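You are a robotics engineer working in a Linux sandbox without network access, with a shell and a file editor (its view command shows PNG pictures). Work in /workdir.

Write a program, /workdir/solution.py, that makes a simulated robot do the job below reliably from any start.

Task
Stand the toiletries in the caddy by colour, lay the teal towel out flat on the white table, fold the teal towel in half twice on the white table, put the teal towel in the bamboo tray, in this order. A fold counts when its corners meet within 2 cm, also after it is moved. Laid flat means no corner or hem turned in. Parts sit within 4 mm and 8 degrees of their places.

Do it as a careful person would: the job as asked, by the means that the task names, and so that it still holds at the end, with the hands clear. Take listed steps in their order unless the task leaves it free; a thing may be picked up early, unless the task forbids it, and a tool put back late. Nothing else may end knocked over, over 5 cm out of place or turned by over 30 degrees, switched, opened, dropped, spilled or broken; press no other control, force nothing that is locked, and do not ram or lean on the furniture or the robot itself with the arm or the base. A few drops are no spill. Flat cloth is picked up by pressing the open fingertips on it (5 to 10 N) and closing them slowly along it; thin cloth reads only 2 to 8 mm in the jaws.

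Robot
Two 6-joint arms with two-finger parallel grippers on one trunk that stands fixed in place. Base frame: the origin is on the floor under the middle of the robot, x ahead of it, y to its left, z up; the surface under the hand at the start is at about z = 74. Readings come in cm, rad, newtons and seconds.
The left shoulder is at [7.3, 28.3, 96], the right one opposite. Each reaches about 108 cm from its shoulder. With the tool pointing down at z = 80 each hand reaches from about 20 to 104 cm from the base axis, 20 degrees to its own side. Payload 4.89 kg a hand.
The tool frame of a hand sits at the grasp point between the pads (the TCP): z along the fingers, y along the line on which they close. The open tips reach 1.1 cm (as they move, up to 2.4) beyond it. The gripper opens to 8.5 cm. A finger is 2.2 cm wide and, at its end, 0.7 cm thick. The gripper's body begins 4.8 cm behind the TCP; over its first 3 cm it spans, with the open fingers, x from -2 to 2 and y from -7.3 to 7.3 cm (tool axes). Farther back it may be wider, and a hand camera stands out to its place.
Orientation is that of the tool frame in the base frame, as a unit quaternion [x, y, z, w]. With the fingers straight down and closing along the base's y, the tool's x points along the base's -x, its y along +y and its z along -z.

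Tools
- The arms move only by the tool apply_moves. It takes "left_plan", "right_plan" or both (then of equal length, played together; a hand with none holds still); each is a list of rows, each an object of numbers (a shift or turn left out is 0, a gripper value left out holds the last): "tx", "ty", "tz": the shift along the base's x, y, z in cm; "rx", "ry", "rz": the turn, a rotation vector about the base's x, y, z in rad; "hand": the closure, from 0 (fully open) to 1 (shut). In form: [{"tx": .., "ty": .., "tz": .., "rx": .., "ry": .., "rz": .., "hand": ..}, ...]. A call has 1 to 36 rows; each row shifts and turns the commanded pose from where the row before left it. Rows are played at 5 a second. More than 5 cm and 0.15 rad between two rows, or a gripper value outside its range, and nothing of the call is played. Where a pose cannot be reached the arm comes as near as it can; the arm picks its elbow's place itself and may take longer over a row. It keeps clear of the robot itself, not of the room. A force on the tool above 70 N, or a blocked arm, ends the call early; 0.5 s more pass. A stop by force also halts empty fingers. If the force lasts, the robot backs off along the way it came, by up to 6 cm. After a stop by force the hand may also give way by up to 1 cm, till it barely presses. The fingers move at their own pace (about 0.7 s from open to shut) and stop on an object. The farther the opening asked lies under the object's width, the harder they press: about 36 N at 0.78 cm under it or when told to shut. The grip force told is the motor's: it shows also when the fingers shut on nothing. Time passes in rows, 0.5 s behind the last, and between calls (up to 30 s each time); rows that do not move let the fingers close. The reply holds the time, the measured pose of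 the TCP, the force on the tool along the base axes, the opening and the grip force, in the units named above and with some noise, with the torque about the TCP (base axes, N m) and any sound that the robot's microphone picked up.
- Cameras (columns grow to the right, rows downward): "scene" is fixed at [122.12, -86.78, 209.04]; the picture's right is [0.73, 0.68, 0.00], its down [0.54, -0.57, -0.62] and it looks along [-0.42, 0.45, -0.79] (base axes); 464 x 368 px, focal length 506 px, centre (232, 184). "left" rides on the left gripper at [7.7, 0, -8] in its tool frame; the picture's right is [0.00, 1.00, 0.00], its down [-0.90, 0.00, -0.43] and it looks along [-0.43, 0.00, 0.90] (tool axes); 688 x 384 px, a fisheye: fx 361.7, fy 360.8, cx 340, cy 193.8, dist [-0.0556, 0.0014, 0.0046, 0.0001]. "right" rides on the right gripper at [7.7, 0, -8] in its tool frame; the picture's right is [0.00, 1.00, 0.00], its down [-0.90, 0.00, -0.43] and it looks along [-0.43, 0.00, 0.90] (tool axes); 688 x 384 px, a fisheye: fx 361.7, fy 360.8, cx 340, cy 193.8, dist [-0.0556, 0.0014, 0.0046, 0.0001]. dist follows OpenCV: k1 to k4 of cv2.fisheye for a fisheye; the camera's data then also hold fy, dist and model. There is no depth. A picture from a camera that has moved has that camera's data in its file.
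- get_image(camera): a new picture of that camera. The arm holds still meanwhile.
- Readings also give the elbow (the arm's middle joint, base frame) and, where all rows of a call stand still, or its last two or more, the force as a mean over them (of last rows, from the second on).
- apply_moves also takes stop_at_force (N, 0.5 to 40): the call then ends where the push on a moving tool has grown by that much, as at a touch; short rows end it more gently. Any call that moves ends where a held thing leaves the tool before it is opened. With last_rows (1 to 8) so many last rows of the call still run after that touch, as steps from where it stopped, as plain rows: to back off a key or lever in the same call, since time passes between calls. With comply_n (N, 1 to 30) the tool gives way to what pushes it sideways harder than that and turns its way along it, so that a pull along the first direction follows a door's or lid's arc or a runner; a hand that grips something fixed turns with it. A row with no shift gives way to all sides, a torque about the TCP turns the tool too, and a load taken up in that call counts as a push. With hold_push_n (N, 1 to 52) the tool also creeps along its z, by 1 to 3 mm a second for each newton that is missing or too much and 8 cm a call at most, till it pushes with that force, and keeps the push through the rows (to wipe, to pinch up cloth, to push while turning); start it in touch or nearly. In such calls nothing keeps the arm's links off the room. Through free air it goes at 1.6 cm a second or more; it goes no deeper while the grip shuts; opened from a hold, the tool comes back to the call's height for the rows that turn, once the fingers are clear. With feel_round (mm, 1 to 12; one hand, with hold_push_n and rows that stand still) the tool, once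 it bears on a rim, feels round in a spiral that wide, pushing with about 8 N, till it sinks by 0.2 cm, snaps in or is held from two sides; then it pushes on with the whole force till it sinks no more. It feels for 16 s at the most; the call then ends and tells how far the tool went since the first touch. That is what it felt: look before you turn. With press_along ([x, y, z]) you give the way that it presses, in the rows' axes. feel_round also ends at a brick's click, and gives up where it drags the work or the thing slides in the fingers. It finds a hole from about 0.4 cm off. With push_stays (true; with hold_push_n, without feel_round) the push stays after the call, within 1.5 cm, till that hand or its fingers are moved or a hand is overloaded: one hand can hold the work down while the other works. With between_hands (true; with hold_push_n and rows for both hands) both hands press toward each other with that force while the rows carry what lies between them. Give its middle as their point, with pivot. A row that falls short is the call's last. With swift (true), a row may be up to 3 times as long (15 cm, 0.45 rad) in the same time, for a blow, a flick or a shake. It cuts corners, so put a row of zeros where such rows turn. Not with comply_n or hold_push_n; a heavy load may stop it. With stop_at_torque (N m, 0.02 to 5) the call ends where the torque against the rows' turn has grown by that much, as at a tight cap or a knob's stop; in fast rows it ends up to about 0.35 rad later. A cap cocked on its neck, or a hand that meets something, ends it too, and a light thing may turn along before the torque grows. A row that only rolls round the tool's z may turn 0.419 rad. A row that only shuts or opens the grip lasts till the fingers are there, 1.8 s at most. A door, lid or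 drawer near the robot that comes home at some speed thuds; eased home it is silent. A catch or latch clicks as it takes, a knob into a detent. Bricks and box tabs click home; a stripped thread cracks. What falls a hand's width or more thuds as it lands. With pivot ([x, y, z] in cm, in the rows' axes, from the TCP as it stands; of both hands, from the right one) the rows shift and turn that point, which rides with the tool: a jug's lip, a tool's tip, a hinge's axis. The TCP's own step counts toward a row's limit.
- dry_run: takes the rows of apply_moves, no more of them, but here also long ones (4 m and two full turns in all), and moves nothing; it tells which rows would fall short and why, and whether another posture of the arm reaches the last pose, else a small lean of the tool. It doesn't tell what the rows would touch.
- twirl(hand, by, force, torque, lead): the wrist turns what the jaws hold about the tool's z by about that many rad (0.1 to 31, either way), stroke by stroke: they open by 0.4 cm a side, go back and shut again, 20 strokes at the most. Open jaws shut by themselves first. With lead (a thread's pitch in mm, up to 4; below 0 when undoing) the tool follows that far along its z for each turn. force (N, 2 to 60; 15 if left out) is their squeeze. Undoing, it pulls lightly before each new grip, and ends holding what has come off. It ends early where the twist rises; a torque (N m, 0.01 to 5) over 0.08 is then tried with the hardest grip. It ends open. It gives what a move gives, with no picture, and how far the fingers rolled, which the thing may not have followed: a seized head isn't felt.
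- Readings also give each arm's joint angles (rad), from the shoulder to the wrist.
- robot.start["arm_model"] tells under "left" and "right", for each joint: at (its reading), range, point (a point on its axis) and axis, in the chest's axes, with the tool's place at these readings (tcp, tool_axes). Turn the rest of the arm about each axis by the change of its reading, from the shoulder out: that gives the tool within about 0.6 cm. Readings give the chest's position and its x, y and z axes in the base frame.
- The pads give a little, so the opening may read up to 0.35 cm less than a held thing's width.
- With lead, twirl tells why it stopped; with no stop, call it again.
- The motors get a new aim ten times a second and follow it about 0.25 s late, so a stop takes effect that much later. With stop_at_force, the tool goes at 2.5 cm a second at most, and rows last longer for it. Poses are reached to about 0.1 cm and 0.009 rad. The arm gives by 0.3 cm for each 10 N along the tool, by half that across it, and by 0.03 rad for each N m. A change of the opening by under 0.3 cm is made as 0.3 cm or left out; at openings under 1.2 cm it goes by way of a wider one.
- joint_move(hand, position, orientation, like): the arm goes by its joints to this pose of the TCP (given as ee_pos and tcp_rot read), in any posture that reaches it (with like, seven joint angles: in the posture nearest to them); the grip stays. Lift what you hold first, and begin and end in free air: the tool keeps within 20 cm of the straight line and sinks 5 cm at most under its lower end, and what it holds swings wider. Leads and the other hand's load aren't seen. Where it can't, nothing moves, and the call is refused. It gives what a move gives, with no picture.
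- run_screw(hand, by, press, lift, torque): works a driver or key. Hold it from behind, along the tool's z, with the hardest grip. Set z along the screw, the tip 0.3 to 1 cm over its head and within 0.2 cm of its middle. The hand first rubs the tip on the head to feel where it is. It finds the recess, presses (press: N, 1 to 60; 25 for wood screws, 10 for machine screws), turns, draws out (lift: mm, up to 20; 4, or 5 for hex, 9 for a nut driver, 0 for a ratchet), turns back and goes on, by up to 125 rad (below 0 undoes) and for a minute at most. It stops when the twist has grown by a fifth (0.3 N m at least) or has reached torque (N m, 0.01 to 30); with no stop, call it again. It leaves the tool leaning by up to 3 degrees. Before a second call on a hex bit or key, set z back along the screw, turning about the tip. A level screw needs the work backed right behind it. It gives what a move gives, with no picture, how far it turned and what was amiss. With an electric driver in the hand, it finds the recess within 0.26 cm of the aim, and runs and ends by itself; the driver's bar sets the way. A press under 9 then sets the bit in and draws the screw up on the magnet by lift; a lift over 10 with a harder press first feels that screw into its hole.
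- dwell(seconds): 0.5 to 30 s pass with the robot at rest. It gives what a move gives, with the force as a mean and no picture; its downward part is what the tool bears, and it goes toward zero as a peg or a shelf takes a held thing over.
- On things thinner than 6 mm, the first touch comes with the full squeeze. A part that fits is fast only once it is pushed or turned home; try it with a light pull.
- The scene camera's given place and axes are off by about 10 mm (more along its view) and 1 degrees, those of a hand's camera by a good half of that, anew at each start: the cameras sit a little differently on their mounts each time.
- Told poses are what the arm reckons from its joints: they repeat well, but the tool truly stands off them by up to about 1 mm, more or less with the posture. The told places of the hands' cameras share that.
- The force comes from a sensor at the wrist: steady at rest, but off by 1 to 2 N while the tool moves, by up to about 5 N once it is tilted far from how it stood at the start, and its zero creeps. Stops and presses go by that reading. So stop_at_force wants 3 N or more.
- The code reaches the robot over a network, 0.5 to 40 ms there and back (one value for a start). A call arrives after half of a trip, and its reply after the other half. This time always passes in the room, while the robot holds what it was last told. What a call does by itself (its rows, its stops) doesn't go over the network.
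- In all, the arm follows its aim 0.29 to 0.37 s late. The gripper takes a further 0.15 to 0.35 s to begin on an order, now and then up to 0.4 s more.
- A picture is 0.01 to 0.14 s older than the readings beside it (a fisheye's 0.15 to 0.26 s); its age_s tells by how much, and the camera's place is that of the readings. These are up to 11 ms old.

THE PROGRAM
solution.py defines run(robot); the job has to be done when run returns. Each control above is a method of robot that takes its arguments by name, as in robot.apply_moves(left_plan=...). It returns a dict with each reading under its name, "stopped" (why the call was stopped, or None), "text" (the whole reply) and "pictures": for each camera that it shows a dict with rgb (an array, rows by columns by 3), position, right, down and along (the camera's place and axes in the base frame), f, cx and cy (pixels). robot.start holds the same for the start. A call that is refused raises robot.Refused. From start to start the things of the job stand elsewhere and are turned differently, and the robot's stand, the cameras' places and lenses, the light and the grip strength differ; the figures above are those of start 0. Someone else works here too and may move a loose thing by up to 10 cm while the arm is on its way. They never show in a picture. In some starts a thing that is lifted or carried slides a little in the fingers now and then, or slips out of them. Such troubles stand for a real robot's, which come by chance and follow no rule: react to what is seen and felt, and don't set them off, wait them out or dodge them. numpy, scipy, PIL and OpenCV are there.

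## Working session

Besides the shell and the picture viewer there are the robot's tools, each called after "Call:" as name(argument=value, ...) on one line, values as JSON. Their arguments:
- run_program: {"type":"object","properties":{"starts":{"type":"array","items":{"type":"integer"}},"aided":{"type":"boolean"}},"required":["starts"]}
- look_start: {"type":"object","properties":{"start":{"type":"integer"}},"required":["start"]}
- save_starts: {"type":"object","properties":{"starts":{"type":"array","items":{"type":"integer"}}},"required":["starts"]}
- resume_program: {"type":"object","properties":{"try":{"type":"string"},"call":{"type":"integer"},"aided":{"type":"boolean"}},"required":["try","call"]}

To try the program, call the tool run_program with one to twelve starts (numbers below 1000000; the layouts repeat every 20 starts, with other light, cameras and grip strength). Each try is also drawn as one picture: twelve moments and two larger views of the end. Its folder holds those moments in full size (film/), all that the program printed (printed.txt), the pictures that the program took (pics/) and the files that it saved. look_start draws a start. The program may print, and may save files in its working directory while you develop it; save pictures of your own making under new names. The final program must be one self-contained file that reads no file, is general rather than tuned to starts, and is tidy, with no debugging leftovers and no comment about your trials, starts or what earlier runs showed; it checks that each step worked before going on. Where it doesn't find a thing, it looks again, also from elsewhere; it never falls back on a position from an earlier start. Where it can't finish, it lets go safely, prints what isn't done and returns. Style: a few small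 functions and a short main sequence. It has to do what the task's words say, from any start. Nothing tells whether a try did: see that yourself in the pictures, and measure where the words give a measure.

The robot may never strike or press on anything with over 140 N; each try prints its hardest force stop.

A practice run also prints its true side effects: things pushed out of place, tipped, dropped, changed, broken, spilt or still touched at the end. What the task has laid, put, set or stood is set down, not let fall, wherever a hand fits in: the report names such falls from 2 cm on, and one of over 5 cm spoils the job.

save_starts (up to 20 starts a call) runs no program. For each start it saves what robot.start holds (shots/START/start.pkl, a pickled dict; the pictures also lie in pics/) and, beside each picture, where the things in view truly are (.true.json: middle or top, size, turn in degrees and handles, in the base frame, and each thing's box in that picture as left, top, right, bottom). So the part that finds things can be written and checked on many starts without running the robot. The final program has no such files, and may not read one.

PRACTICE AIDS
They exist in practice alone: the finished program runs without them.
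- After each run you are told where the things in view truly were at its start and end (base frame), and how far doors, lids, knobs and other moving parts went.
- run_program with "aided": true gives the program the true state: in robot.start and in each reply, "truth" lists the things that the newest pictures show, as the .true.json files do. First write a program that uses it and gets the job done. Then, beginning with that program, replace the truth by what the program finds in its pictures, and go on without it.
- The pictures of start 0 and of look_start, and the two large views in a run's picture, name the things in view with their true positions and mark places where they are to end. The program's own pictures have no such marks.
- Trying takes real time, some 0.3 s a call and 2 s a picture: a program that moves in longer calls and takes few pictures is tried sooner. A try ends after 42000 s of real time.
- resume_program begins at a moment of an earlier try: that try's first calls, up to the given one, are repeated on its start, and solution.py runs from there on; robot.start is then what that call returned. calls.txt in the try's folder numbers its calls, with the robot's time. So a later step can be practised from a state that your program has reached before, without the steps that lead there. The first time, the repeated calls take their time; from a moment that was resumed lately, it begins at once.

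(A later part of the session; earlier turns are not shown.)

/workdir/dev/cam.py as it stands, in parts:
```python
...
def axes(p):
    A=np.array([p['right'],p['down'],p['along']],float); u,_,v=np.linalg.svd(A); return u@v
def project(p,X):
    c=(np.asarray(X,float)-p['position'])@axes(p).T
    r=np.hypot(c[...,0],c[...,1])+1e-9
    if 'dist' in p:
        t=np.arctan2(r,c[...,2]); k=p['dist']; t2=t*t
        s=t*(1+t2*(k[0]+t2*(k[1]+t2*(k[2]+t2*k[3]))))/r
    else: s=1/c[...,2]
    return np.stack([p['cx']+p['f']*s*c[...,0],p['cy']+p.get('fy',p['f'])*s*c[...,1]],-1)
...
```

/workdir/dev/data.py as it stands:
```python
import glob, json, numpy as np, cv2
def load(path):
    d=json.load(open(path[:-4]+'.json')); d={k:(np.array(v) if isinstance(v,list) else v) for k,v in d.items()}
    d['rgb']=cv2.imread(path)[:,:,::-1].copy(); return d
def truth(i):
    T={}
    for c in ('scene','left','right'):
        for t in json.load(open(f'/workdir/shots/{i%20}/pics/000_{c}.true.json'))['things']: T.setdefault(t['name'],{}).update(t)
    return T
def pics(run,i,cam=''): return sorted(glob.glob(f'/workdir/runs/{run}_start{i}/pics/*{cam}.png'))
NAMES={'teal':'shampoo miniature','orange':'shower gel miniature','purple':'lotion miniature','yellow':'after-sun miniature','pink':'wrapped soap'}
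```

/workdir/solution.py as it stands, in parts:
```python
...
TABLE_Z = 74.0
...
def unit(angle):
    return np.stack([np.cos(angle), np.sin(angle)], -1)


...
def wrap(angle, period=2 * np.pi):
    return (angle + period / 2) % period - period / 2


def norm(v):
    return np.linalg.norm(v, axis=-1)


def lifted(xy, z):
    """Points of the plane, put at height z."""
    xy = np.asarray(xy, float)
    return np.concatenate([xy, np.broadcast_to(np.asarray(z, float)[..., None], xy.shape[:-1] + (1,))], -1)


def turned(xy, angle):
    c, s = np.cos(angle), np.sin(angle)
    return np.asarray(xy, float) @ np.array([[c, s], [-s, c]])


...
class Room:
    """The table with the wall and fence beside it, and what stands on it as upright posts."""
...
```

View /workdir/dev/m.png

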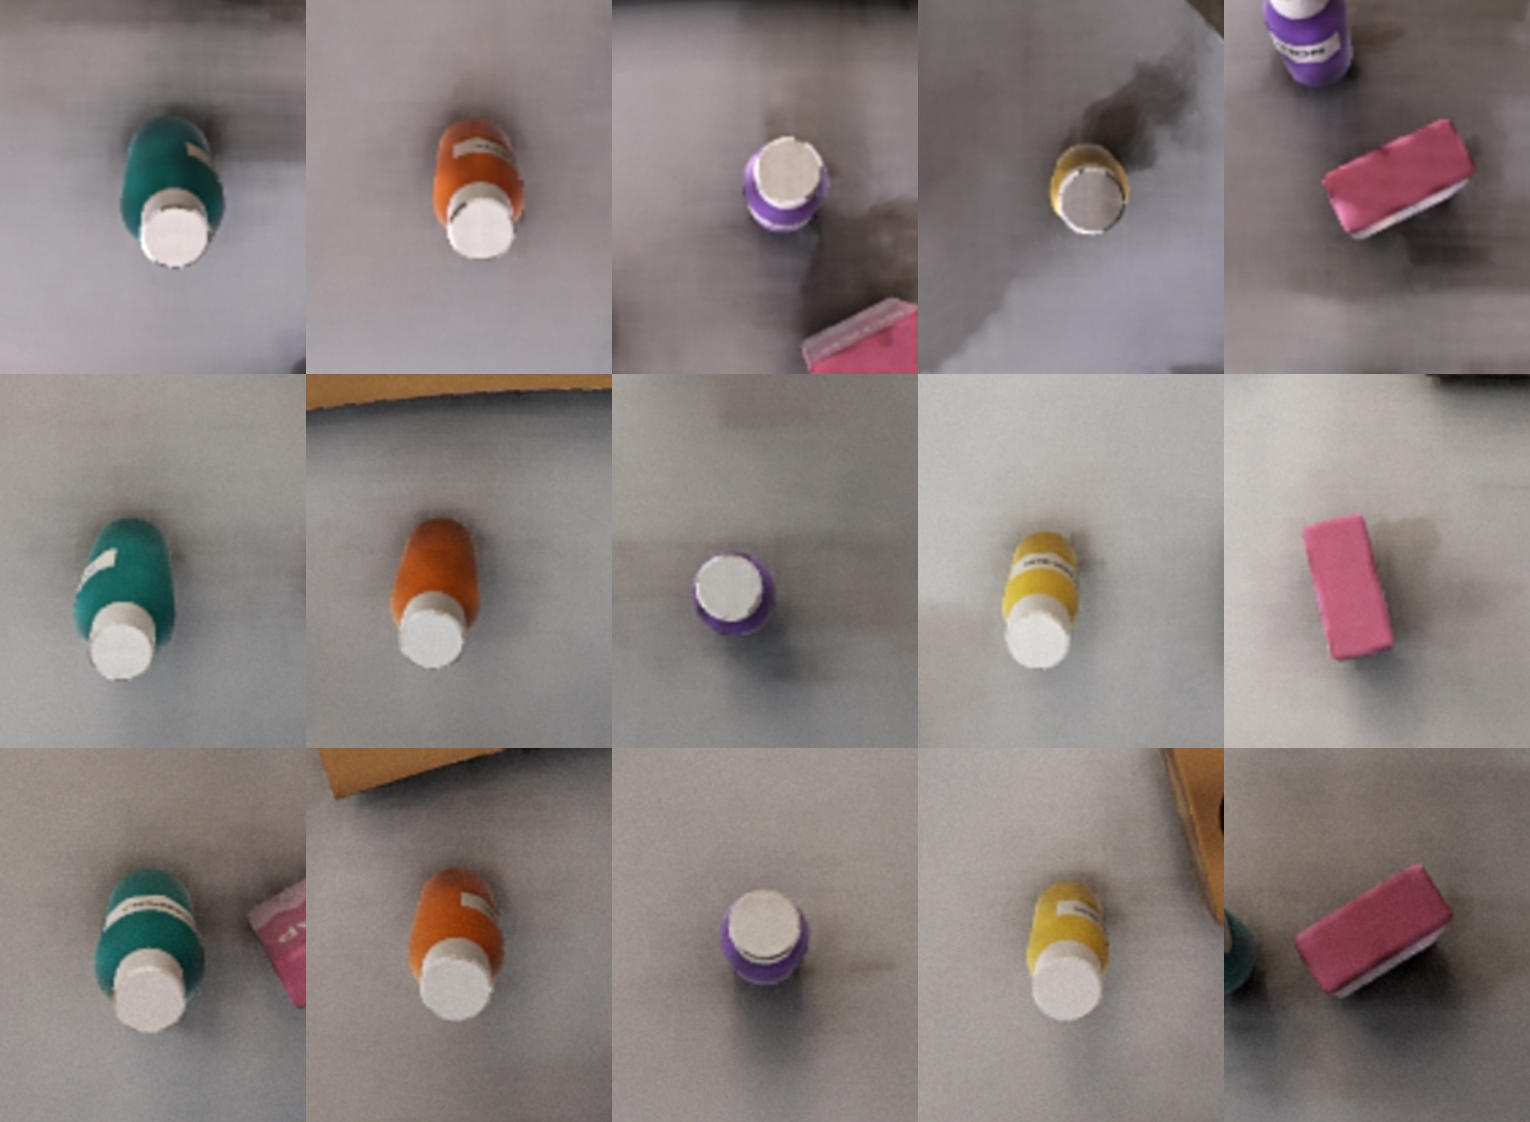

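```bash
cd /workdir && cat > src/c_view.py <<'EOF'


# ---------------------------------------------------------------- pictures

COLOURS = {  # hue in degrees, its spread, and the saturation at a thing's outline
    "teal": (181, 22, 0.25), "orange": (19, 6.5, 0.42), "purple": (276, 24, 0.24), "yellow": (46, 8.5, 0.36),
    "pink": (340, 20, 0.20), "wood": (30.5, 4.5, 0.40), "bamboo": (36, 8, 0.20), "blue": (222, 12, 0.5),
}


def ramp(value, middle, width):
    return np.clip((value - middle) / width + 0.5, 0, 1)


class View:
    """A picture, with its colours balanced on the white table and its camera's mount corrected."""

    def __init__(self, picture, mount=None):
        self.picture = picture
        rgb = cv2.GaussianBlur(picture["rgb"].astype(np.float32), (0, 0), 0.7)
        some = rgb[::4, ::4].reshape(-1, 3)
        grey = some[(np.ptp(some, axis=1) < 0.25 * some.max(1)) & (some.max(1) > 60)]
        white = np.median(grey[grey.sum(1) >= np.median(grey.sum(1))], 0) if len(grey) > 200 else np.float32(150)
        self.rgb = rgb / white
        self.hue, self.saturation, self.value = cv2.split(cv2.cvtColor(self.rgb, cv2.COLOR_RGB2HSV))
        self.clear = self.past_fingers() if "dist" in picture else np.ones_like(self.value)
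        self.remount(np.zeros(6) if mount is None else mount)

    def past_fingers(self):
        """1 where the picture shows the room, 0 on the hand's own fingers and the lens's dark rim."""
        dark = (self.value < 0.24) & (self.saturation * self.value < 0.07)
        dark[:215, 45:-45] = False
        dark = cv2.morphologyEx(dark.astype(np.uint8), cv2.MORPH_OPEN, np.ones((3, 3)))
        labels = cv2.connectedComponents(dark)[1]
        own = np.isin(labels, labels[[0, -1]]) & (dark > 0)
        grey = (self.saturation < 0.2) & (self.value < 0.62)
        own |= grey & (cv2.morphologyEx(own.astype(np.uint8), cv2.MORPH_CLOSE, np.ones((1, 25))) > 0)
        return 1 - cv2.dilate(own.astype(np.float32), np.ones((5, 5)))

    def remount(self, mount):
        """Shift and turn the camera from its told place by mount, given in its own axes."""
        u, _, v = np.linalg.svd([self.picture[name] for name in ("right", "down", "along")])
        self.position = self.picture["position"] + mount[:3] @ u @ v
        self.axes = Rotation.from_rotvec(mount[3:]).as_matrix() @ u @ v

    def bend(self, angle):
        k, a2 = self.picture["dist"], angle * angle
        return 1 + a2 * (k[0] + a2 * (k[1] + a2 * (k[2] + a2 * k[3])))

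    def project(self, points):
        p, c = self.picture, (np.asarray(points, float) - self.position) @ self.axes.T
        if "dist" in p:
            aside = np.hypot(c[..., 0], c[..., 1]) + 1e-9
            angle = np.minimum(np.arctan2(aside, c[..., 2]), 1.5)
            scale = angle * self.bend(angle) / aside
        else:
            scale = 1 / np.maximum(c[..., 2], 1)
        return c[..., :2] * scale[..., None] * [p["f"], p.get("fy", p["f"])] + [p["cx"], p["cy"]]

    def on_plane(self, pixels, z):
        """Where the rays of these pixels meet the level plane at height z."""
        p = self.picture
        c = (np.asarray(pixels, float) - [p["cx"], p["cy"]]) / [p["f"], p.get("fy", p["f"])]
        if "dist" in p:
            angle = aside = norm(c) + 1e-9
            for _ in range(6):
                angle = aside / self.bend(angle)
            rays = lifted(c * (np.sin(angle) / aside)[..., None], np.cos(angle)) @ self.axes
        else:
            rays = lifted(c, 1) @ self.axes
        return self.position + rays * ((z - self.position[2]) / np.minimum(rays[..., 2], -1e-3))[..., None]

    def colour(self, name):
        """How surely each pixel has this colour, from 0 to 1."""
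        hue, spread, saturation = COLOURS[name]
        return (ramp(-np.abs(wrap(self.hue - hue, 360)), -spread, spread / 2) * ramp(self.value, 0.09, 0.06)
                * ramp(self.saturation, saturation, saturation))

    def sample(self, image, points):
        """The image's values at a two-dimensional array of points of the room; 0 outside the picture."""
        return pick(image, self.project(points))


def pick(image, pixels):
    pixels = pixels.astype(np.float32)
    return cv2.remap(image.astype(np.float32), pixels[..., 0], pixels[..., 1], cv2.INTER_LINEAR)


def grid(low, high, cell):
    return np.stack(np.meshgrid(*(np.arange(a, b, cell) for a, b in zip(low, high)), indexing="ij"), -1)


def evidence(views, name, points):
    """From -1 to 1 for each point: whether the views that see it find this colour there."""
    votes = sum(view.sample((2 * view.colour(name) - 1) * view.clear, points) for view in views)
    return votes / np.maximum(sum(view.sample(view.clear, points) for view in views), 1)


def on_table(room, xy, margin=0.0):
    return ((xy[..., :2] > room.low + margin) & (xy[..., :2] < room.high - margin)).all(-1)


def in_box(xy, frame, size):
    """Which points lie in the rectangle of this size whose middle and direction are frame."""
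    return (np.abs(turned(xy[..., :2] - frame[:2], -frame[2])) < np.asarray(size)[:2] / 2).all(-1)


def box_posts(frame, size, top, radius):
    """Posts that fill a box on the table."""
    along, across = (np.linspace(radius - s / 2, s / 2 - radius, int(s / radius)) for s in size[:2])
    xy = frame[:2] + turned(list(itertools.product(along, across)), frame[2])
    return lifted(lifted(xy, radius * 1.15), top)


def find_shape(room, views, name, z, pattern, angles, cell=0.4, reach=20):
    """Middle and direction at which a coloured shape, given as pattern(xy) from -1 to 1, fits best."""
    points = grid(room.low - reach, room.high + reach, cell)
    seen = evidence(views, name, lifted(points, z)) * on_table(room, points, -1)
    local, best = grid([-reach] * 2, [reach + cell / 2] * 2, cell), (0, np.zeros(3))
    for angle in angles:
        shape = pattern(turned(local, -angle)).astype(np.float32)
        scores = cv2.matchTemplate(seen.astype(np.float32), shape, cv2.TM_CCORR) / np.abs(shape).sum()
        index = np.unravel_index(scores.argmax(), scores.shape)
        if scores[index] > best[0]:
            best = scores[index], np.r_[room.low + cell * np.array(index), angle]
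    return best


# ---------------------------------------------------------------- the table and the tray

TABLE_SIZE = np.array([68.0, 118.0])
TRAY_SIZE, TRAY_FLOOR, TRAY_RIM = (29.0, 22.0), TABLE_Z + 0.5, TABLE_Z + 2.4


def find_table(room, views, cell=0.5):
    """Set the table's place from the two pairs of straight edges where white ends."""
    low = np.array([10.0, -90.0])
    points = lifted(grid(low, [125, 90], cell), TABLE_Z)
    for axis, size in enumerate((TABLE_SIZE / cell).astype(int)):
        steps = counts = 0
        for view in views:
            seen = cv2.erode(view.sample(view.clear, points), np.ones((7, 7))) > 0.99
            step = np.gradient(view.sample(view.rgb.min(2), points), axis=axis)
            steps, counts = steps + (np.clip(step, -0.04, 0.04) * seen).sum(1 - axis), counts + seen.sum(1 - axis)
        profile = ndimage.gaussian_filter1d(steps / (counts + 100), 1.5)
        room.low[axis] = low[axis] + cell * np.argmax(profile[:-size] - profile[size:])
    room.high = room.low + TABLE_SIZE


def find_tray(room, views):
    """The tray's middle and direction, or None."""
    def pattern(xy):
        inside, near = (in_box(xy, np.zeros(3), np.add(TRAY_SIZE, by)) for by in (0, 5))
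        return 2.0 * inside - near - 0.8 * in_box(xy, np.zeros(3), np.subtract(TRAY_SIZE, 6))

    score, frame = find_shape(room, views, "bamboo", TRAY_RIM, pattern, np.radians(np.arange(-90, 90, 3)), reach=22)
    if score < 0.4:
        return None
    room.posts["tray"] = box_posts(frame, TRAY_SIZE, TRAY_RIM, 3.0)
    return frame


def find_vase(room, views):
    points = grid(room.low, room.high, 0.5)
    blue = ndimage.gaussian_filter(evidence(views, "blue", lifted(points, TABLE_Z + 6)) + 1, 6) / 2
    if blue.max() > 0.4:
        room.posts["vase"] = np.array([[*points[np.unravel_index(blue.argmax(), blue.shape)], 7.0, TABLE_Z + 15.5]])


# ---------------------------------------------------------------- the caddy

CADDY_SIZE, CADDY_TOP = (25.6, 7.2), TABLE_Z + 3.6
HOLES = {"teal": (-10.0, 3.8), "orange": (-5.0, 3.4), "purple": (0.0, 3.2), "yellow": (5.0, 3.0)}  # place, width
SLOT_PLACE, SLOT_SIZE = 10.0, (2.4, 5.0)


def caddy_pattern(xy):
    holes = in_box(xy, np.array([SLOT_PLACE, 0, 0]), SLOT_SIZE)
    for place, width in HOLES.values():
        holes |= norm(xy - [place, 0]) < width / 2
    return 2.0 * (in_box(xy, np.zeros(3), CADDY_SIZE) & ~holes) - in_box(xy, np.zeros(3), np.add(CADDY_SIZE, 2))


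def caddy_edges():
    """Points on the edges of the caddy's top, in its own axes, and the directions that lead off the wood."""
    ring = unit(np.arange(24) * np.pi / 12)
    edges = [np.c_[[place, 0] + ring * width / 2, -ring] for place, width in HOLES.values()]
    for middle, size, sense in (((0, 0), CADDY_SIZE, 1), ((SLOT_PLACE, 0), SLOT_SIZE, -1)):
        for normal in unit(np.arange(4) * np.pi / 2).round():
            length = np.abs(normal[::-1]) @ size
            along = np.linspace(0.4 - length / 2, length / 2 - 0.4, int(2 * length ** 0.8))[:, None] * normal[::-1]
            edges.append(np.c_[middle + normal * size / 2 + along, np.tile(sense * normal, (len(along), 1))])
    return np.split(np.vstack(edges), 2, axis=1)


def on_caddy(frame, xy):
    return lifted(frame[:2] + turned(xy, frame[2]), CADDY_TOP)


def match_edges(view, frame, reach):
    """The caddy's edge points that the view shows, the pixels where they are, and the edges' normals there."""
    points, normals = caddy_edges()
    pixels = view.project(on_caddy(frame, points))
    along = view.project(on_caddy(frame, points + 0.01 * turned(normals, np.pi / 2))) - pixels
    across = turned(along, np.pi / 2) / norm(along)[:, None]
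    across *= np.sign((across * (view.project(on_caddy(frame, points + 0.01 * normals)) - pixels)).sum(1))[:, None]
    offsets = np.arange(-reach - 2, reach + 2.1, 0.5)
    lines = pixels[:, None] + offsets[:, None] * across[:, None]
    fall = -ndimage.gaussian_filter1d(pick(view.rgb[..., 0] - view.rgb[..., 2], lines), 2, axis=1, order=1)
    rows, peak = np.arange(len(points)), fall[:, 4:-4].argmax(1) + 4
    a, b, c = (fall[rows, peak + k] for k in (-1, 0, 1))
    found = pixels + across * (offsets[peak] + 0.25 * (a - c) / np.minimum(a - 2 * b + c, -1e-6))[:, None]
    sides = found[:, None] + np.array([-3.5, 3.0])[:, None] * across[:, None]
    good = (b > 0.015) & (b >= np.maximum(a, c)) & (pick(view.clear, sides).min(1) > 0.99)
    good &= pick(view.colour("wood"), sides)[:, 0] > 0.5
    return points[good], found[good], across[good]


def fit_caddy(views, frame, mount=None, reaches=(10, 4, 2)):
    """Fit the caddy's place, and the camera's mount if one is given, to the edges in the views.

    Returns the place, the mount, and for each view the number of edge points that fit.
    """
    def misses(x):
        if mount is not None:
            for view in views:
                view.remount(x[3:])
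        return [((view.project(on_caddy(x[:3], points)) - found) * across).sum(1)
                for view, (points, found, across) in zip(views, matches)]

    def cost(x):
        return np.concatenate([*misses(x), (x - first) / spread])

    x = first = np.r_[frame, [] if mount is None else mount]
    spread = np.array([3, 3, 0.3, 0.6, 0.6, 0.6, 0.012, 0.012, 0.012])[:len(x)]
    for reach in reaches:
        matches = [match_edges(view, x[:3], reach) for view in views]
        x = optimize.least_squares(cost, x, loss="cauchy", f_scale=reach / 4, x_scale=spread, max_nfev=20).x
    return x[:3], x[3:], [(np.abs(m) < 1.5).sum() for m in misses(x)]


def find_caddy(room, views):
    """The caddy's middle and the direction of its slot, roughly, or None."""
    score, frame = find_shape(room, views, "wood", CADDY_TOP, caddy_pattern, np.radians(np.arange(0, 360, 4)), reach=16)
    return frame if score > 0.3 else None
EOF
cat > dev/build.sh <<'EOF'
#!/bin/sh
# usage: build.sh [extra files]  -> solution.py ; also dev/lib.py (sources only)
cd /workdir; cat src/*.py > dev/lib.py; cat src/*.py "$@" > solution.py
EOF
chmod +x dev/build.sh; dev/build.sh; cd dev; cat > t_cal.py <<'EOF'
from lib import *
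from data import *
import time, pickle
np.set_printoptions(precision=2,suppress=True,linewidth=200)
out={}
for i in range(12):
    T=truth(i); L=[View(load(f)) for f in pics('006',i,'left')]; R=[View(load(f)) for f in pics('006',i,'right')]
    room=Room(); t0=time.time(); sv=L[:3]+R[:2]; find_table(room,sv); tb=np.array(T['white table']['top'][:2])
    tray=find_tray(room,sv); find_vase(room,sv); c=find_caddy(room,L[:3]); t1=time.time()
    tc=np.r_[T['caddy']['centre'][:2],np.radians(T['caddy']['yaw'])]
    c1=find_caddy(room,L[3:4]); c1=fit_caddy(L[3:4],c1)[0]
    c2,m,n=fit_caddy(L[3:8],c1,np.zeros(6),(20,10,4,2)); t2=time.time()
    c3,m3,n3=fit_caddy(R[2:],c2,np.zeros(6),(20,10,4,2))
    d=lambda c:np.r_[c[:2]-tc[:2],np.degrees(wrap(c[2]-tc[2]))]
    print(i,'tab',room.low+[34,59]-tb,'tray',tray-np.r_[tb+[-15,-37.5],0],'vase',room.posts.get('vase',np.zeros((1,2)))[0,:2]-tb-[25,45],'cad',d(c),d(c2),d(c3),'\n   mount',m[:3],np.degrees(m[3:]),*n,'|',m3[:3],np.degrees(m3[3:]),*n3,round(t1-t0,1),round(t2-t1,1))
    out[i]=(c2,m,m3)
pickle.dump(out,open('cal.pkl','wb'))
EOF
python3 t_cal.py
```

```text
0 tab [-0.5  0. ] tray [-0.3  0.9  0. ] vase [2. 1.] cad [ 0.4  0.5 -1. ] [-0.03  0.   -4.92] [-0.02  0.07  1.07] 
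   mount [-0.45 -0.25 -0.93] [ 0.13  0.76 -4.79] 172 109 175 123 173 | [-0.12 -0.4  -0.67] [ 0.15 -0.02  1.47] 178 187 178 186 0.7 0.4
1 tab [-1.  0.] tray [0.  0.5 0. ] vase [0.5 1. ] cad [-0.6  0.9 -1. ] [-0.08  0.14 -4.9 ] [-0.1   0.06 -3.3 ] 
   mount [-0.83  0.03 -0.2 ] [ 0.6   0.38 -5.29] 178 153 186 110 157 | [ 0.85  0.11 -0.58] [-0.01  1.06 -4.05] 165 145 168 177 0.7 0.4
2 tab [-1.5 -1. ] tray [-1.3  0.3  0. ] vase [2. 0.] cad [-0.3 -0.1 -2. ] [-0.09 -0.04 -4.6 ] [-0.05 -0.06 -2.69] 
   mount [-0.65 -0.45  0.67] [ 0.95 -0.13 -4.31] 171 143 170 120 151 | [-0.02  1.06  0.62] [-0.37  0.79 -2.12] 181 172 144 169 0.7 0.4
3 tab [-1.5  1. ] tray [-0.5  0.7  0. ] vase [0.5 0.5] cad [-0.6 -0.5 -2. ] [ 0.09  0.08 -4.42] [ 0.03  0.15 -0.64] 
   mount [0.51 0.13 1.03] [ 0.26  0.72 -3.81] 188 151 117 162 177 | [-0.18  0.31  0.08] [ 0.5   0.55 -0.32] 188 179 181 177 0.7 0.4
4 tab [-1.5  0.5] tray [-0.5  0.6  0. ] vase [0.5 0.5] cad [-0.3  0.5  0. ] [-0.01  0.04  0.14] [-0.05  0.15 -0.19] 
   mount [-0.22  0.12  0.57] [0.14 0.01 0.92] 169 133 163 86 144 | [ 0.13  0.48 -0.4 ] [-0.31  0.48 -0.11] 176 175 173 184 0.7 0.4
5 tab [ 0.  -0.5] tray [0.6 0.8 0. ] vase [ 1.  -0.5] cad [ 1.  -1.4  2. ] [-0.03  0.12 -6.77] [-0.    0.19  0.56] 
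   mount [ 0.94 -0.93 -0.86] [ 0.3   0.53 -6.86] 187 182 186 138 182 | [-0.36 -0.41 -0.46] [ 0.03 -0.32  0.81] 185 187 188 188 0.7 0.4Traceback (most recent call last):
  File "/workdir/dev/t_cal.py", line 11, in <module>
    c1=find_caddy(room,L[3:4]); c1=fit_caddy(L[3:4],c1)[0]
                                   ~~~~~~~~~^^^^^^^^^^^
  File "/workdir/dev/lib.py", line 528, in fit_caddy
    matches = [match_edges(view, x[:3], reach) for view in views]
               ~~~~~~~~~~~^^^^^^^^^^^^^^^^^^^^
  File "/workdir/dev/lib.py", line 494, in match_edges
    pixels = view.project(on_caddy(frame, points))
                          ~~~~~~~~^^^^^^^^^^^^^^^
  File "/workdir/dev/lib.py", line 488, in on_caddy
    return lifted(frame[:2] + turned(xy, frame[2]), CADDY_TOP)
                                         ~~~~~^^^
IndexError: index 2 is out of bounds for axis 0 with size 1
```

```bash
cd /workdir && ls -la . src dev runs && wc -l src/*.py
```

```text
.:
total 64
drwxr-xr-x  8 agent agent  4096 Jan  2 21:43 .
drwxr-xr-x 22 root  root   4096 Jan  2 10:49 ..
drwxr-xr-x  2 agent agent  4096 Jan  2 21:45 dev
drwxr-xr-x  2 agent agent  4096 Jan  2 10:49 pics
drwxr-xr-x 20 agent agent  4096 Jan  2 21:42 runs
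drwxr-xr-x 22 agent agent  4096 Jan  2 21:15 shots
-rw-r--r--  1 agent agent 25456 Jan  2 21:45 solution.py
drwxr-xr-x  2 agent agent  4096 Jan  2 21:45 src
drwxr-xr-x  3 agent agent  4096 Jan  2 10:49 start0

dev:
total 10448
drwxr-xr-x 2 agent agent    4096 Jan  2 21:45 .
drwxr-xr-x 8 agent agent    4096 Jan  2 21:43 ..
-rw-r--r-- 1 agent agent    2007 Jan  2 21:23 base0.py
-rwxr-xr-x 1 agent agent     163 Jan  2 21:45 build.sh
-rw-r--r-- 1 agent agent    1442 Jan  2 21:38 cam.py
-rw-r--r-- 1 agent agent   13452 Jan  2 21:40 core_tmp.py
-rw-r--r-- 1 agent agent     672 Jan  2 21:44 data.py
-rw-r--r-- 1 agent agent    1165 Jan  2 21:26 kin.py
-rw-r--r-- 1 agent agent   25456 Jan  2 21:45 lib.py
-rw-r--r-- 1 agent agent 1653614 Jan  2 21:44 m.png
-rw-r--r-- 1 agent agent     859 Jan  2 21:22 mont.py
-rw-r--r-- 1 agent agent 2667094 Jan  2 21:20 sc0.png
-rw-r--r-- 1 agent agent 2633602 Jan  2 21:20 sc1.png
-rw-r--r-- 1 agent agent 2747236 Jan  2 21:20 sc2.png
-rw-r--r-- 1 agent agent  899103 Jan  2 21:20 sc3.png
-rw-r--r-- 1 agent agent    1105 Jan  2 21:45 t_cal.py
-rw-r--r-- 1 agent agent    1865 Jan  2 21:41 t_collect.py
-rw-r--r-- 1 agent agent    3961 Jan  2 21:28 x0.py

runs:
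total 80
drwxr-xr-x 20 agent agent 4096 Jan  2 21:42 .
drwxr-xr-x  8 agent agent 4096 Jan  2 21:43 ..
drwxr-xr-x  3 agent agent 4096 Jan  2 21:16 002_start1
drwxr-xr-x  4 agent agent 4096 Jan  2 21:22 003_start0
drwxr-xr-x  4 agent agent 4096 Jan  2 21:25 004_start0
drwxr-xr-x  4 agent agent 4096 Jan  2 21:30 005_start0
drwxr-xr-x  4 agent agent 4096 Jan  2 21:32 005_start12
drwxr-xr-x  4 agent agent 4096 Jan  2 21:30 005_start4
drwxr-xr-x  4 agent agent 4096 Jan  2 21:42 006_start0
drwxr-xr-x  4 agent agent 4096 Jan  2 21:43 006_start1
drwxr-xr-x  4 agent agent 4096 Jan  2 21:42 006_start10
drwxr-xr-x  4 agent agent 4096 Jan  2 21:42 006_start11
drwxr-xr-x  4 agent agent 4096 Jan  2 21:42 006_start2
drwxr-xr-x  4 agent agent 4096 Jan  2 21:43 006_start3
drwxr-xr-x  4 agent agent 4096 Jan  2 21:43 006_start4
drwxr-xr-x  4 agent agent 4096 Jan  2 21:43 006_start5
drwxr-xr-x  4 agent agent 4096 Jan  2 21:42 006_start6
drwxr-xr-x  4 agent agent 4096 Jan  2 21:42 006_start7
drwxr-xr-x  4 agent agent 4096 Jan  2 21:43 006_start8
drwxr-xr-x  4 agent agent 4096 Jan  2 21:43 006_start9

src:
total 36
drwxr-xr-x 2 agent agent  4096 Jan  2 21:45 .
drwxr-xr-x 8 agent agent  4096 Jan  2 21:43 ..
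-rw-r--r-- 1 agent agent  7902 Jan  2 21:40 a_core.py
-rw-r--r-- 1 agent agent  5550 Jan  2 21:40 b_move.py
-rw-r--r-- 1 agent agent 12004 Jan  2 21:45 c_view.py
  178 src/a_core.py
  113 src/b_move.py
  245 src/c_view.py
  536 total
```

```bash
cd /workdir && cat src/a_core.py src/b_move.py
```

```text
"""Stand the toiletries in the caddy, spread the towel, fold it twice and put it in the tray.

Lengths are in cm and angles in rad, in the base frame. A hand's pose is (x, y, z, yaw, pitch):
the point between the shut fingertips, the turn about the vertical, and the lean about the line
on which the fingers close. The hand's camera is on the side opposite to the yaw's direction,
and a positive pitch swings the fingertips toward that side.
"""
import itertools

import cv2
import numpy as np
from scipy import ndimage, optimize
from scipy.spatial.transform import Rotation

LEFT, RIGHT = "left", "right"
BOTH = (LEFT, RIGHT)
SIDE = {LEFT: 1, RIGHT: -1}
TIP = 2.4            # the shut fingertips, beyond the TCP
OPEN = 8.5
LOOK_DOWN = 0.44     # the pitch at which a hand's camera looks straight down
TABLE_Z = 74.0
CRUISE_Z = 91.0      # fingertips at this height pass over all that stands on the table
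UP = np.array([0.0, 0.0, 1.0])


class Trouble(Exception):
    """A step that could not be done."""


# ---------------------------------------------------------------- geometry

def unit(angle):
    return np.stack([np.cos(angle), np.sin(angle)], -1)


def heading(v):
    v = np.asarray(v)
    return np.arctan2(v[..., 1], v[..., 0])


def wrap(angle, period=2 * np.pi):
    return (angle + period / 2) % period - period / 2


def norm(v):
    return np.linalg.norm(v, axis=-1)


def lifted(xy, z):
    """Points of the plane, put at height z."""
    xy = np.asarray(xy, float)
    return np.concatenate([xy, np.broadcast_to(np.asarray(z, float)[..., None], xy.shape[:-1] + (1,))], -1)


def turned(xy, angle):
    c, s = np.cos(angle), np.sin(angle)
    return np.asarray(xy, float) @ np.array([[c, s], [-s, c]])


def tool_axes(pose):
    """The tool's x, y and z axes as the columns of a matrix, for one pose or many."""
    pose = np.asarray(pose, float)
    c, s, cp, sp = np.cos(pose[..., 3]), np.sin(pose[..., 3]), np.cos(pose[..., 4]), np.sin(pose[..., 4])
    return np.stack([np.stack([-c * cp, -s * cp, sp], -1), np.stack([-s, c, 0 * c], -1),
                     np.stack([-c * sp, -s * sp, -cp], -1)], -1)


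def raised(pose, by):
    return np.asarray(pose, float) + [0, 0, by, 0, 0]


def at_height(pose, z):
    pose = np.array(pose, float)
    pose[..., 2] = z
    return pose


def sampled(ways, step, turn=0.13):
    """Cut the hands' lines of poses into equally many steps, none longer than step and turn."""
    ways = np.array(ways, float)
    parts = [ways[:, :1]]
    for a, b in zip(ways.swapaxes(0, 1), ways.swapaxes(0, 1)[1:]):
        count = max(norm((b - a)[:, :3]).max() / step, norm((b - a)[:, 3:]).max() / turn)
        parts.append(np.linspace(a, b, int(np.ceil(count)) + 1, axis=1)[:, 1:])
    return np.concatenate(parts, 1)


# ---------------------------------------------------------------- the robot's shape

def hand_balls(width):
    """Balls (x, y, z, radius; tool axes, from the shut fingertips) that fill the hand."""
    half, back = width / 2, 1.3 * (width / OPEN) ** 2.5
    finger = [(x, half + 0.35, -back - z, 0.45) for x in (-0.7, 0.7) for z in (0.45, 1.6, 2.8)]
    finger += [(0, half + 0.9, -back - 4.2, 1.3), (0, half + 2.0, -back - 5.4, 1.4),
               (0, 0.3 * width + 3.2, -7.8, 1.9), (0, 0.2 * width + 3.6, -10.0, 1.9)]
    body = [(0, 0, -9.2, 2.0), (0, 0, -12.5, 3.9), (0, 0, -16.5, 4.0), (-4.5, 0, -12.3, 2.5), (8.2, 0, -11.6, 2.2)]
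    return np.array(finger + [(x, -y, z, r) for x, y, z, r in finger] + body)


def arm_shape(hand, poses, width):
    """For each pose: the balls of hand and forearm, those of upper arm and base, and the reach to spare."""
    poses = np.atleast_2d(np.asarray(poses, float))
    axes, side, upper, fore = tool_axes(poses), SIDE[hand], 42.5, 39.2
    base, z = np.array([6.0, 42.0 * side, 96.0]), axes[:, :, 2]
    wrist = poses[:, :3] - 26.6 * z
    swing = heading(wrist - base) + side * np.arcsin(np.minimum(13.4 / norm((wrist - base)[:, :2]), 1))
    ahead, across = lifted(unit(swing), 0), lifted(unit(swing + np.pi / 2), 0)
    link = np.cross(z, across)
    link /= norm(link)[:, None] + 1e-9
    knuckle = wrist - 10 * link
    out, rise = ((knuckle - base) * ahead).sum(1), knuckle[:, 2] - base[2]
    span = np.hypot(out, rise)
    slope = np.arctan2(rise, out) + np.arccos(np.clip((upper ** 2 + span ** 2 - fore ** 2) / (2 * upper * span), -1, 1))
    elbow = base + upper * (np.cos(slope)[:, None] * ahead + np.sin(slope)[:, None] * UP)
    roll = np.arctan2((np.cross(-link, axes[:, :, 0]) * -z).sum(1), (-link * axes[:, :, 0]).sum(1))
    roll = poses[:, 3] - swing + wrap(roll - poses[:, 3] + swing)
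    spare = np.min([upper + fore - 1.5 - span, span - 14, out - 6, 20 * (2.9 - np.abs(roll)),
                    20 * (0.9 - np.abs((z * across).sum(1)))], 0)
    inward = -side * across
    end = knuckle - 12.7 * inward
    own = hand_balls(width)
    moving = [(wrist + 6 * z, 4.0), (wrist, 4.4), (wrist - 2 * z, 4.4), (wrist - 5 * link, 4.0), (knuckle, 4.4),
              (knuckle - 2 * link, 4.4), (end + 6 * inward, 4.0), (end - 1.2 * inward, 4.6)]
    moving += [(end + share * (elbow + 0.7 * inward - end), 4.6) for share in (0.18, 0.36, 0.54, 0.72)]
    fixed = [(base + 13.8 * inward + share * (elbow - base), radius)
             for share, radius in ((0, 7.3), (0.2, 5.6), (0.4, 5.4), (0.6, 5.4), (0.8, 5.6), (1, 7.3))]
    fixed += [(elbow + 0.7 * inward, 6.2), (base + 0 * elbow, 7.3), (base - 10 * UP + 0 * elbow, 7.6)]
    moving, fixed = (np.stack([lifted(p, r) for p, r in balls], 1) for balls in (moving, fixed))
    placed = lifted(poses[:, None, :3] + np.einsum("nij,kj->nki", axes, own[:, :3]), own[:, 3])
    return np.concatenate([placed, moving], 1), fixed, spare


def ball_gap(a, b):
    """The least gap between two sets of balls, for each pose."""
    gaps = norm(a[:, :, None, :3] - b[:, None, :, :3]) - a[:, :, None, 3] - b[:, None, :, 3]
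    return gaps.min((1, 2))


def arms_gap(left, right, width=OPEN):
    """The gap between the two arms, for each pair of poses."""
    a, b = (np.concatenate(arm_shape(hand, poses, width)[:2], 1) for hand, poses in zip(BOTH, (left, right)))
    coarse = a[0, :, 3] > 1
    return ball_gap(a[:, coarse], b[:, coarse])


class Room:
    """The table with the wall and fence beside it, and what stands on it as upright posts."""

    def __init__(self):
        self.low, self.high = np.array([20.0, -70.0]), np.array([90.0, 49.0])
        self.posts = {}

    def all_posts(self, but=()):
        """Rows of x, y, radius and top."""
        return np.vstack([np.zeros((0, 4))] + [p for name, p in self.posts.items() if name not in but])

    def post_gap(self, balls, but=()):
        posts = self.all_posts(but)
        aside = norm(balls[:, :, None, :2] - posts[:, :2]) - posts[:, 2]
        above = balls[:, :, None, 2] - posts[:, 3]
        gaps = np.hypot(np.maximum(aside, 0), np.maximum(above, 0)) + np.minimum(np.maximum(aside, above), 0)
        return (gaps - balls[:, :, None, 3]).min((1, 2), initial=50)

    def clearance(self, hand, poses, width=OPEN, but=()):
        """For each pose, how far the arm stays from touching anything or running out of reach."""
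        moving, fixed, spare = arm_shape(hand, poses, width)
        every = np.concatenate([moving, fixed], 1)
        x, y, z, r = np.moveaxis(every, -1, 0)
        beam = np.hypot(np.maximum(x - 17, 0), np.maximum(z - 80, 0)) - r
        mast = np.hypot(x - 3, y) - 4 - r
        coarse = moving[:, moving[0, :, 3] > 1]
        gaps = [spare, self.post_gap(moving[:, :-4], but), ball_gap(coarse[:, :-6], fixed) + 1,
                (self.high[1] + WALL_GAP - y - r).min(1), (self.high[0] - 1 - x - r).min(1),
                beam[:, :-2].min(1), mast.min(1), (coarse[..., 2] - coarse[..., 3]).min(1) - TABLE_Z]
        return np.min(gaps, 0)


WALL_GAP = 6.5       # kept to, of the gap between the table's left edge and the wall


# ---------------------------------------------------------------- moving the arms

class Arms:
    """Moves the hands between poses, clear of the room, and takes their pictures."""

    def __init__(self, robot, room):
        self.robot, self.room = robot, room
        self.pose, self.aim, self.mount = {}, {}, {hand: np.zeros(6) for hand in BOTH}
        self.asked = {hand: OPEN for hand in BOTH}
        for hand in BOTH:
            self.pose[hand] = np.zeros(5)
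        self.note(robot.start, BOTH)

    def note(self, reply, hands):
        """Take the hands' poses from a reply; their aim lies deeper by what the arm gives."""
        self.reply = reply
        for hand in hands:
            tcp, axes = np.array(reply[hand + "_ee_pos"]), Rotation.from_quat(reply[hand + "_tcp_rot"]).as_matrix()
            yaw = self.pose[hand][3] + wrap(heading(axes[:, 1]) - np.pi / 2 - self.pose[hand][3])
            self.pose[hand] = np.r_[tcp + TIP * axes[:, 2], yaw, np.arctan2(axes[2, 0], -axes[2, 2])]
            if hand in self.aim and np.abs(self.aim[hand][1] - axes).max() < 0.02:
                axes = self.aim[hand][1]
            push = self.force(hand)[2]
            self.aim[hand] = tcp - 0.03 * push * (push > 3) * UP, axes

    def force(self, hand):
        return np.array(self.reply[hand + "_force"])

    def width(self, hand):
        return self.reply[hand + "_gripper_width"]

    def rows(self, hand, path):
        rows, (tcp, axes) = [], self.aim[hand]
        for pose in path:
            new_axes = tool_axes(pose)
            new_tcp = pose[:3] - TIP * new_axes[:, 2]
            change = np.r_[new_tcp - tcp, Rotation.from_matrix(new_axes @ axes.T).as_rotvec()]
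            rows.append(dict(zip(("tx", "ty", "tz", "rx", "ry", "rz"), change.tolist())))
            tcp, axes = new_tcp, new_axes
        return rows, (tcp, axes)

    def move(self, ways, step=4.2, width=None, **options):
        """Take each hand along its line of poses, both in step. Returns why that ended early, if it did."""
        hands = list(ways)
        paths = sampled([np.vstack([self.pose[hand], ways[hand]]) for hand in hands], step)[:, 1:]
        for part in np.array_split(paths, max(1, int(np.ceil(paths.shape[1] / 36))), axis=1):
            if not part.size:
                return None
            plans = {}
            for hand, path in zip(hands, part):
                plans[hand + "_plan"], self.aim[hand] = self.rows(hand, path)
                self.pose[hand] = path[-1]
                if width is not None:
                    plans[hand + "_plan"][0]["hand"] = self.closure(hand, width)
            self.note(self.robot.apply_moves(**plans, **options), hands)
            if self.reply["stopped"]:
                return self.reply["stopped"]
            if any(norm(self.pose[hand][:3] - path[-1, :3]) > 2.5 for hand, path in zip(hands, part)):
                return "the arm fell short"
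        return None

    def closure(self, hand, width):
        self.asked[hand] = width
        return float(np.clip(1 - width / OPEN, 0, 1))

    def grip(self, hands, widths, **options):
        """Step the fingers through these openings, one to a row."""
        plans = {hand + "_plan": [{"hand": self.closure(hand, w)} for w in widths] for hand in hands}
        self.note(self.robot.apply_moves(**plans, **options), hands)

    def clearance(self, ways, width=OPEN, but=()):
        """The least gap on the way of one hand or both, to the room and to each other."""
        paths = dict(zip(ways, sampled(list(ways.values()), 4.0, 0.25)))
        gaps = [self.room.clearance(hand, path, width, but).min() for hand, path in paths.items()]
        both = [paths.get(hand, self.pose[hand]) for hand in BOTH]
        return min(*gaps, arms_gap(*both, width).min() - 1)

    def route(self, hand, goal, floor, width=OPEN):
        """The shortest clear way to a pose: up to floor, over, and down; else the clearest way."""
        start, goal = self.pose[hand], np.asarray(goal, float)
        first, last = (at_height(p, max(p[2], floor)) for p in (start, goal))
        vias = [[]]
        for x, y in ((52, 22), (52, 8), (42, 16), (62, 16), (52, 34)):
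            hub = [x, y * SIDE[hand], max(first[2], last[2])]
            vias += [[np.r_[hub, (first[3:] + last[3:]) / 2]], [np.r_[hub, first[3:]], np.r_[hub, last[3:]]]]
        want = min(2.0, self.clearance({hand: [first]}, width) - 0.3, self.clearance({hand: [last]}, width) - 0.3)
        best = None
        for via in vias:
            gap = self.clearance({hand: [first, *via, last]}, width)
            if best is None or gap > best[0]:
                best = gap, [first, *via, last, goal]
            if gap >= want:
                break
        if best[0] < min(want, 0):
            raise Trouble(f"there is no clear way for the {hand} hand")
        return best[1]

    def travel(self, hand, goal, floor=CRUISE_Z, width=None, step=4.2):
        shape = max(self.width(hand), width or 0)
        return self.move({hand: self.route(hand, goal, floor, shape)}, step, width)

    def look(self, camera):
        picture = self.robot.get_image(camera=camera)["pictures"][camera]
        return View(picture, self.mount.get(camera))


def view_pose(point, distance, yaw, pitch=LOOK_DOWN):
    """The pose from which a hand's camera has this point a little above the middle of its picture."""
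    axes = tool_axes([0, 0, 0, yaw, pitch])
    camera = point - distance * axes @ [-0.33, 0, 0.944]
    return np.r_[camera - axes @ [7.7, 0, -8 - TIP], yaw, pitch]
```

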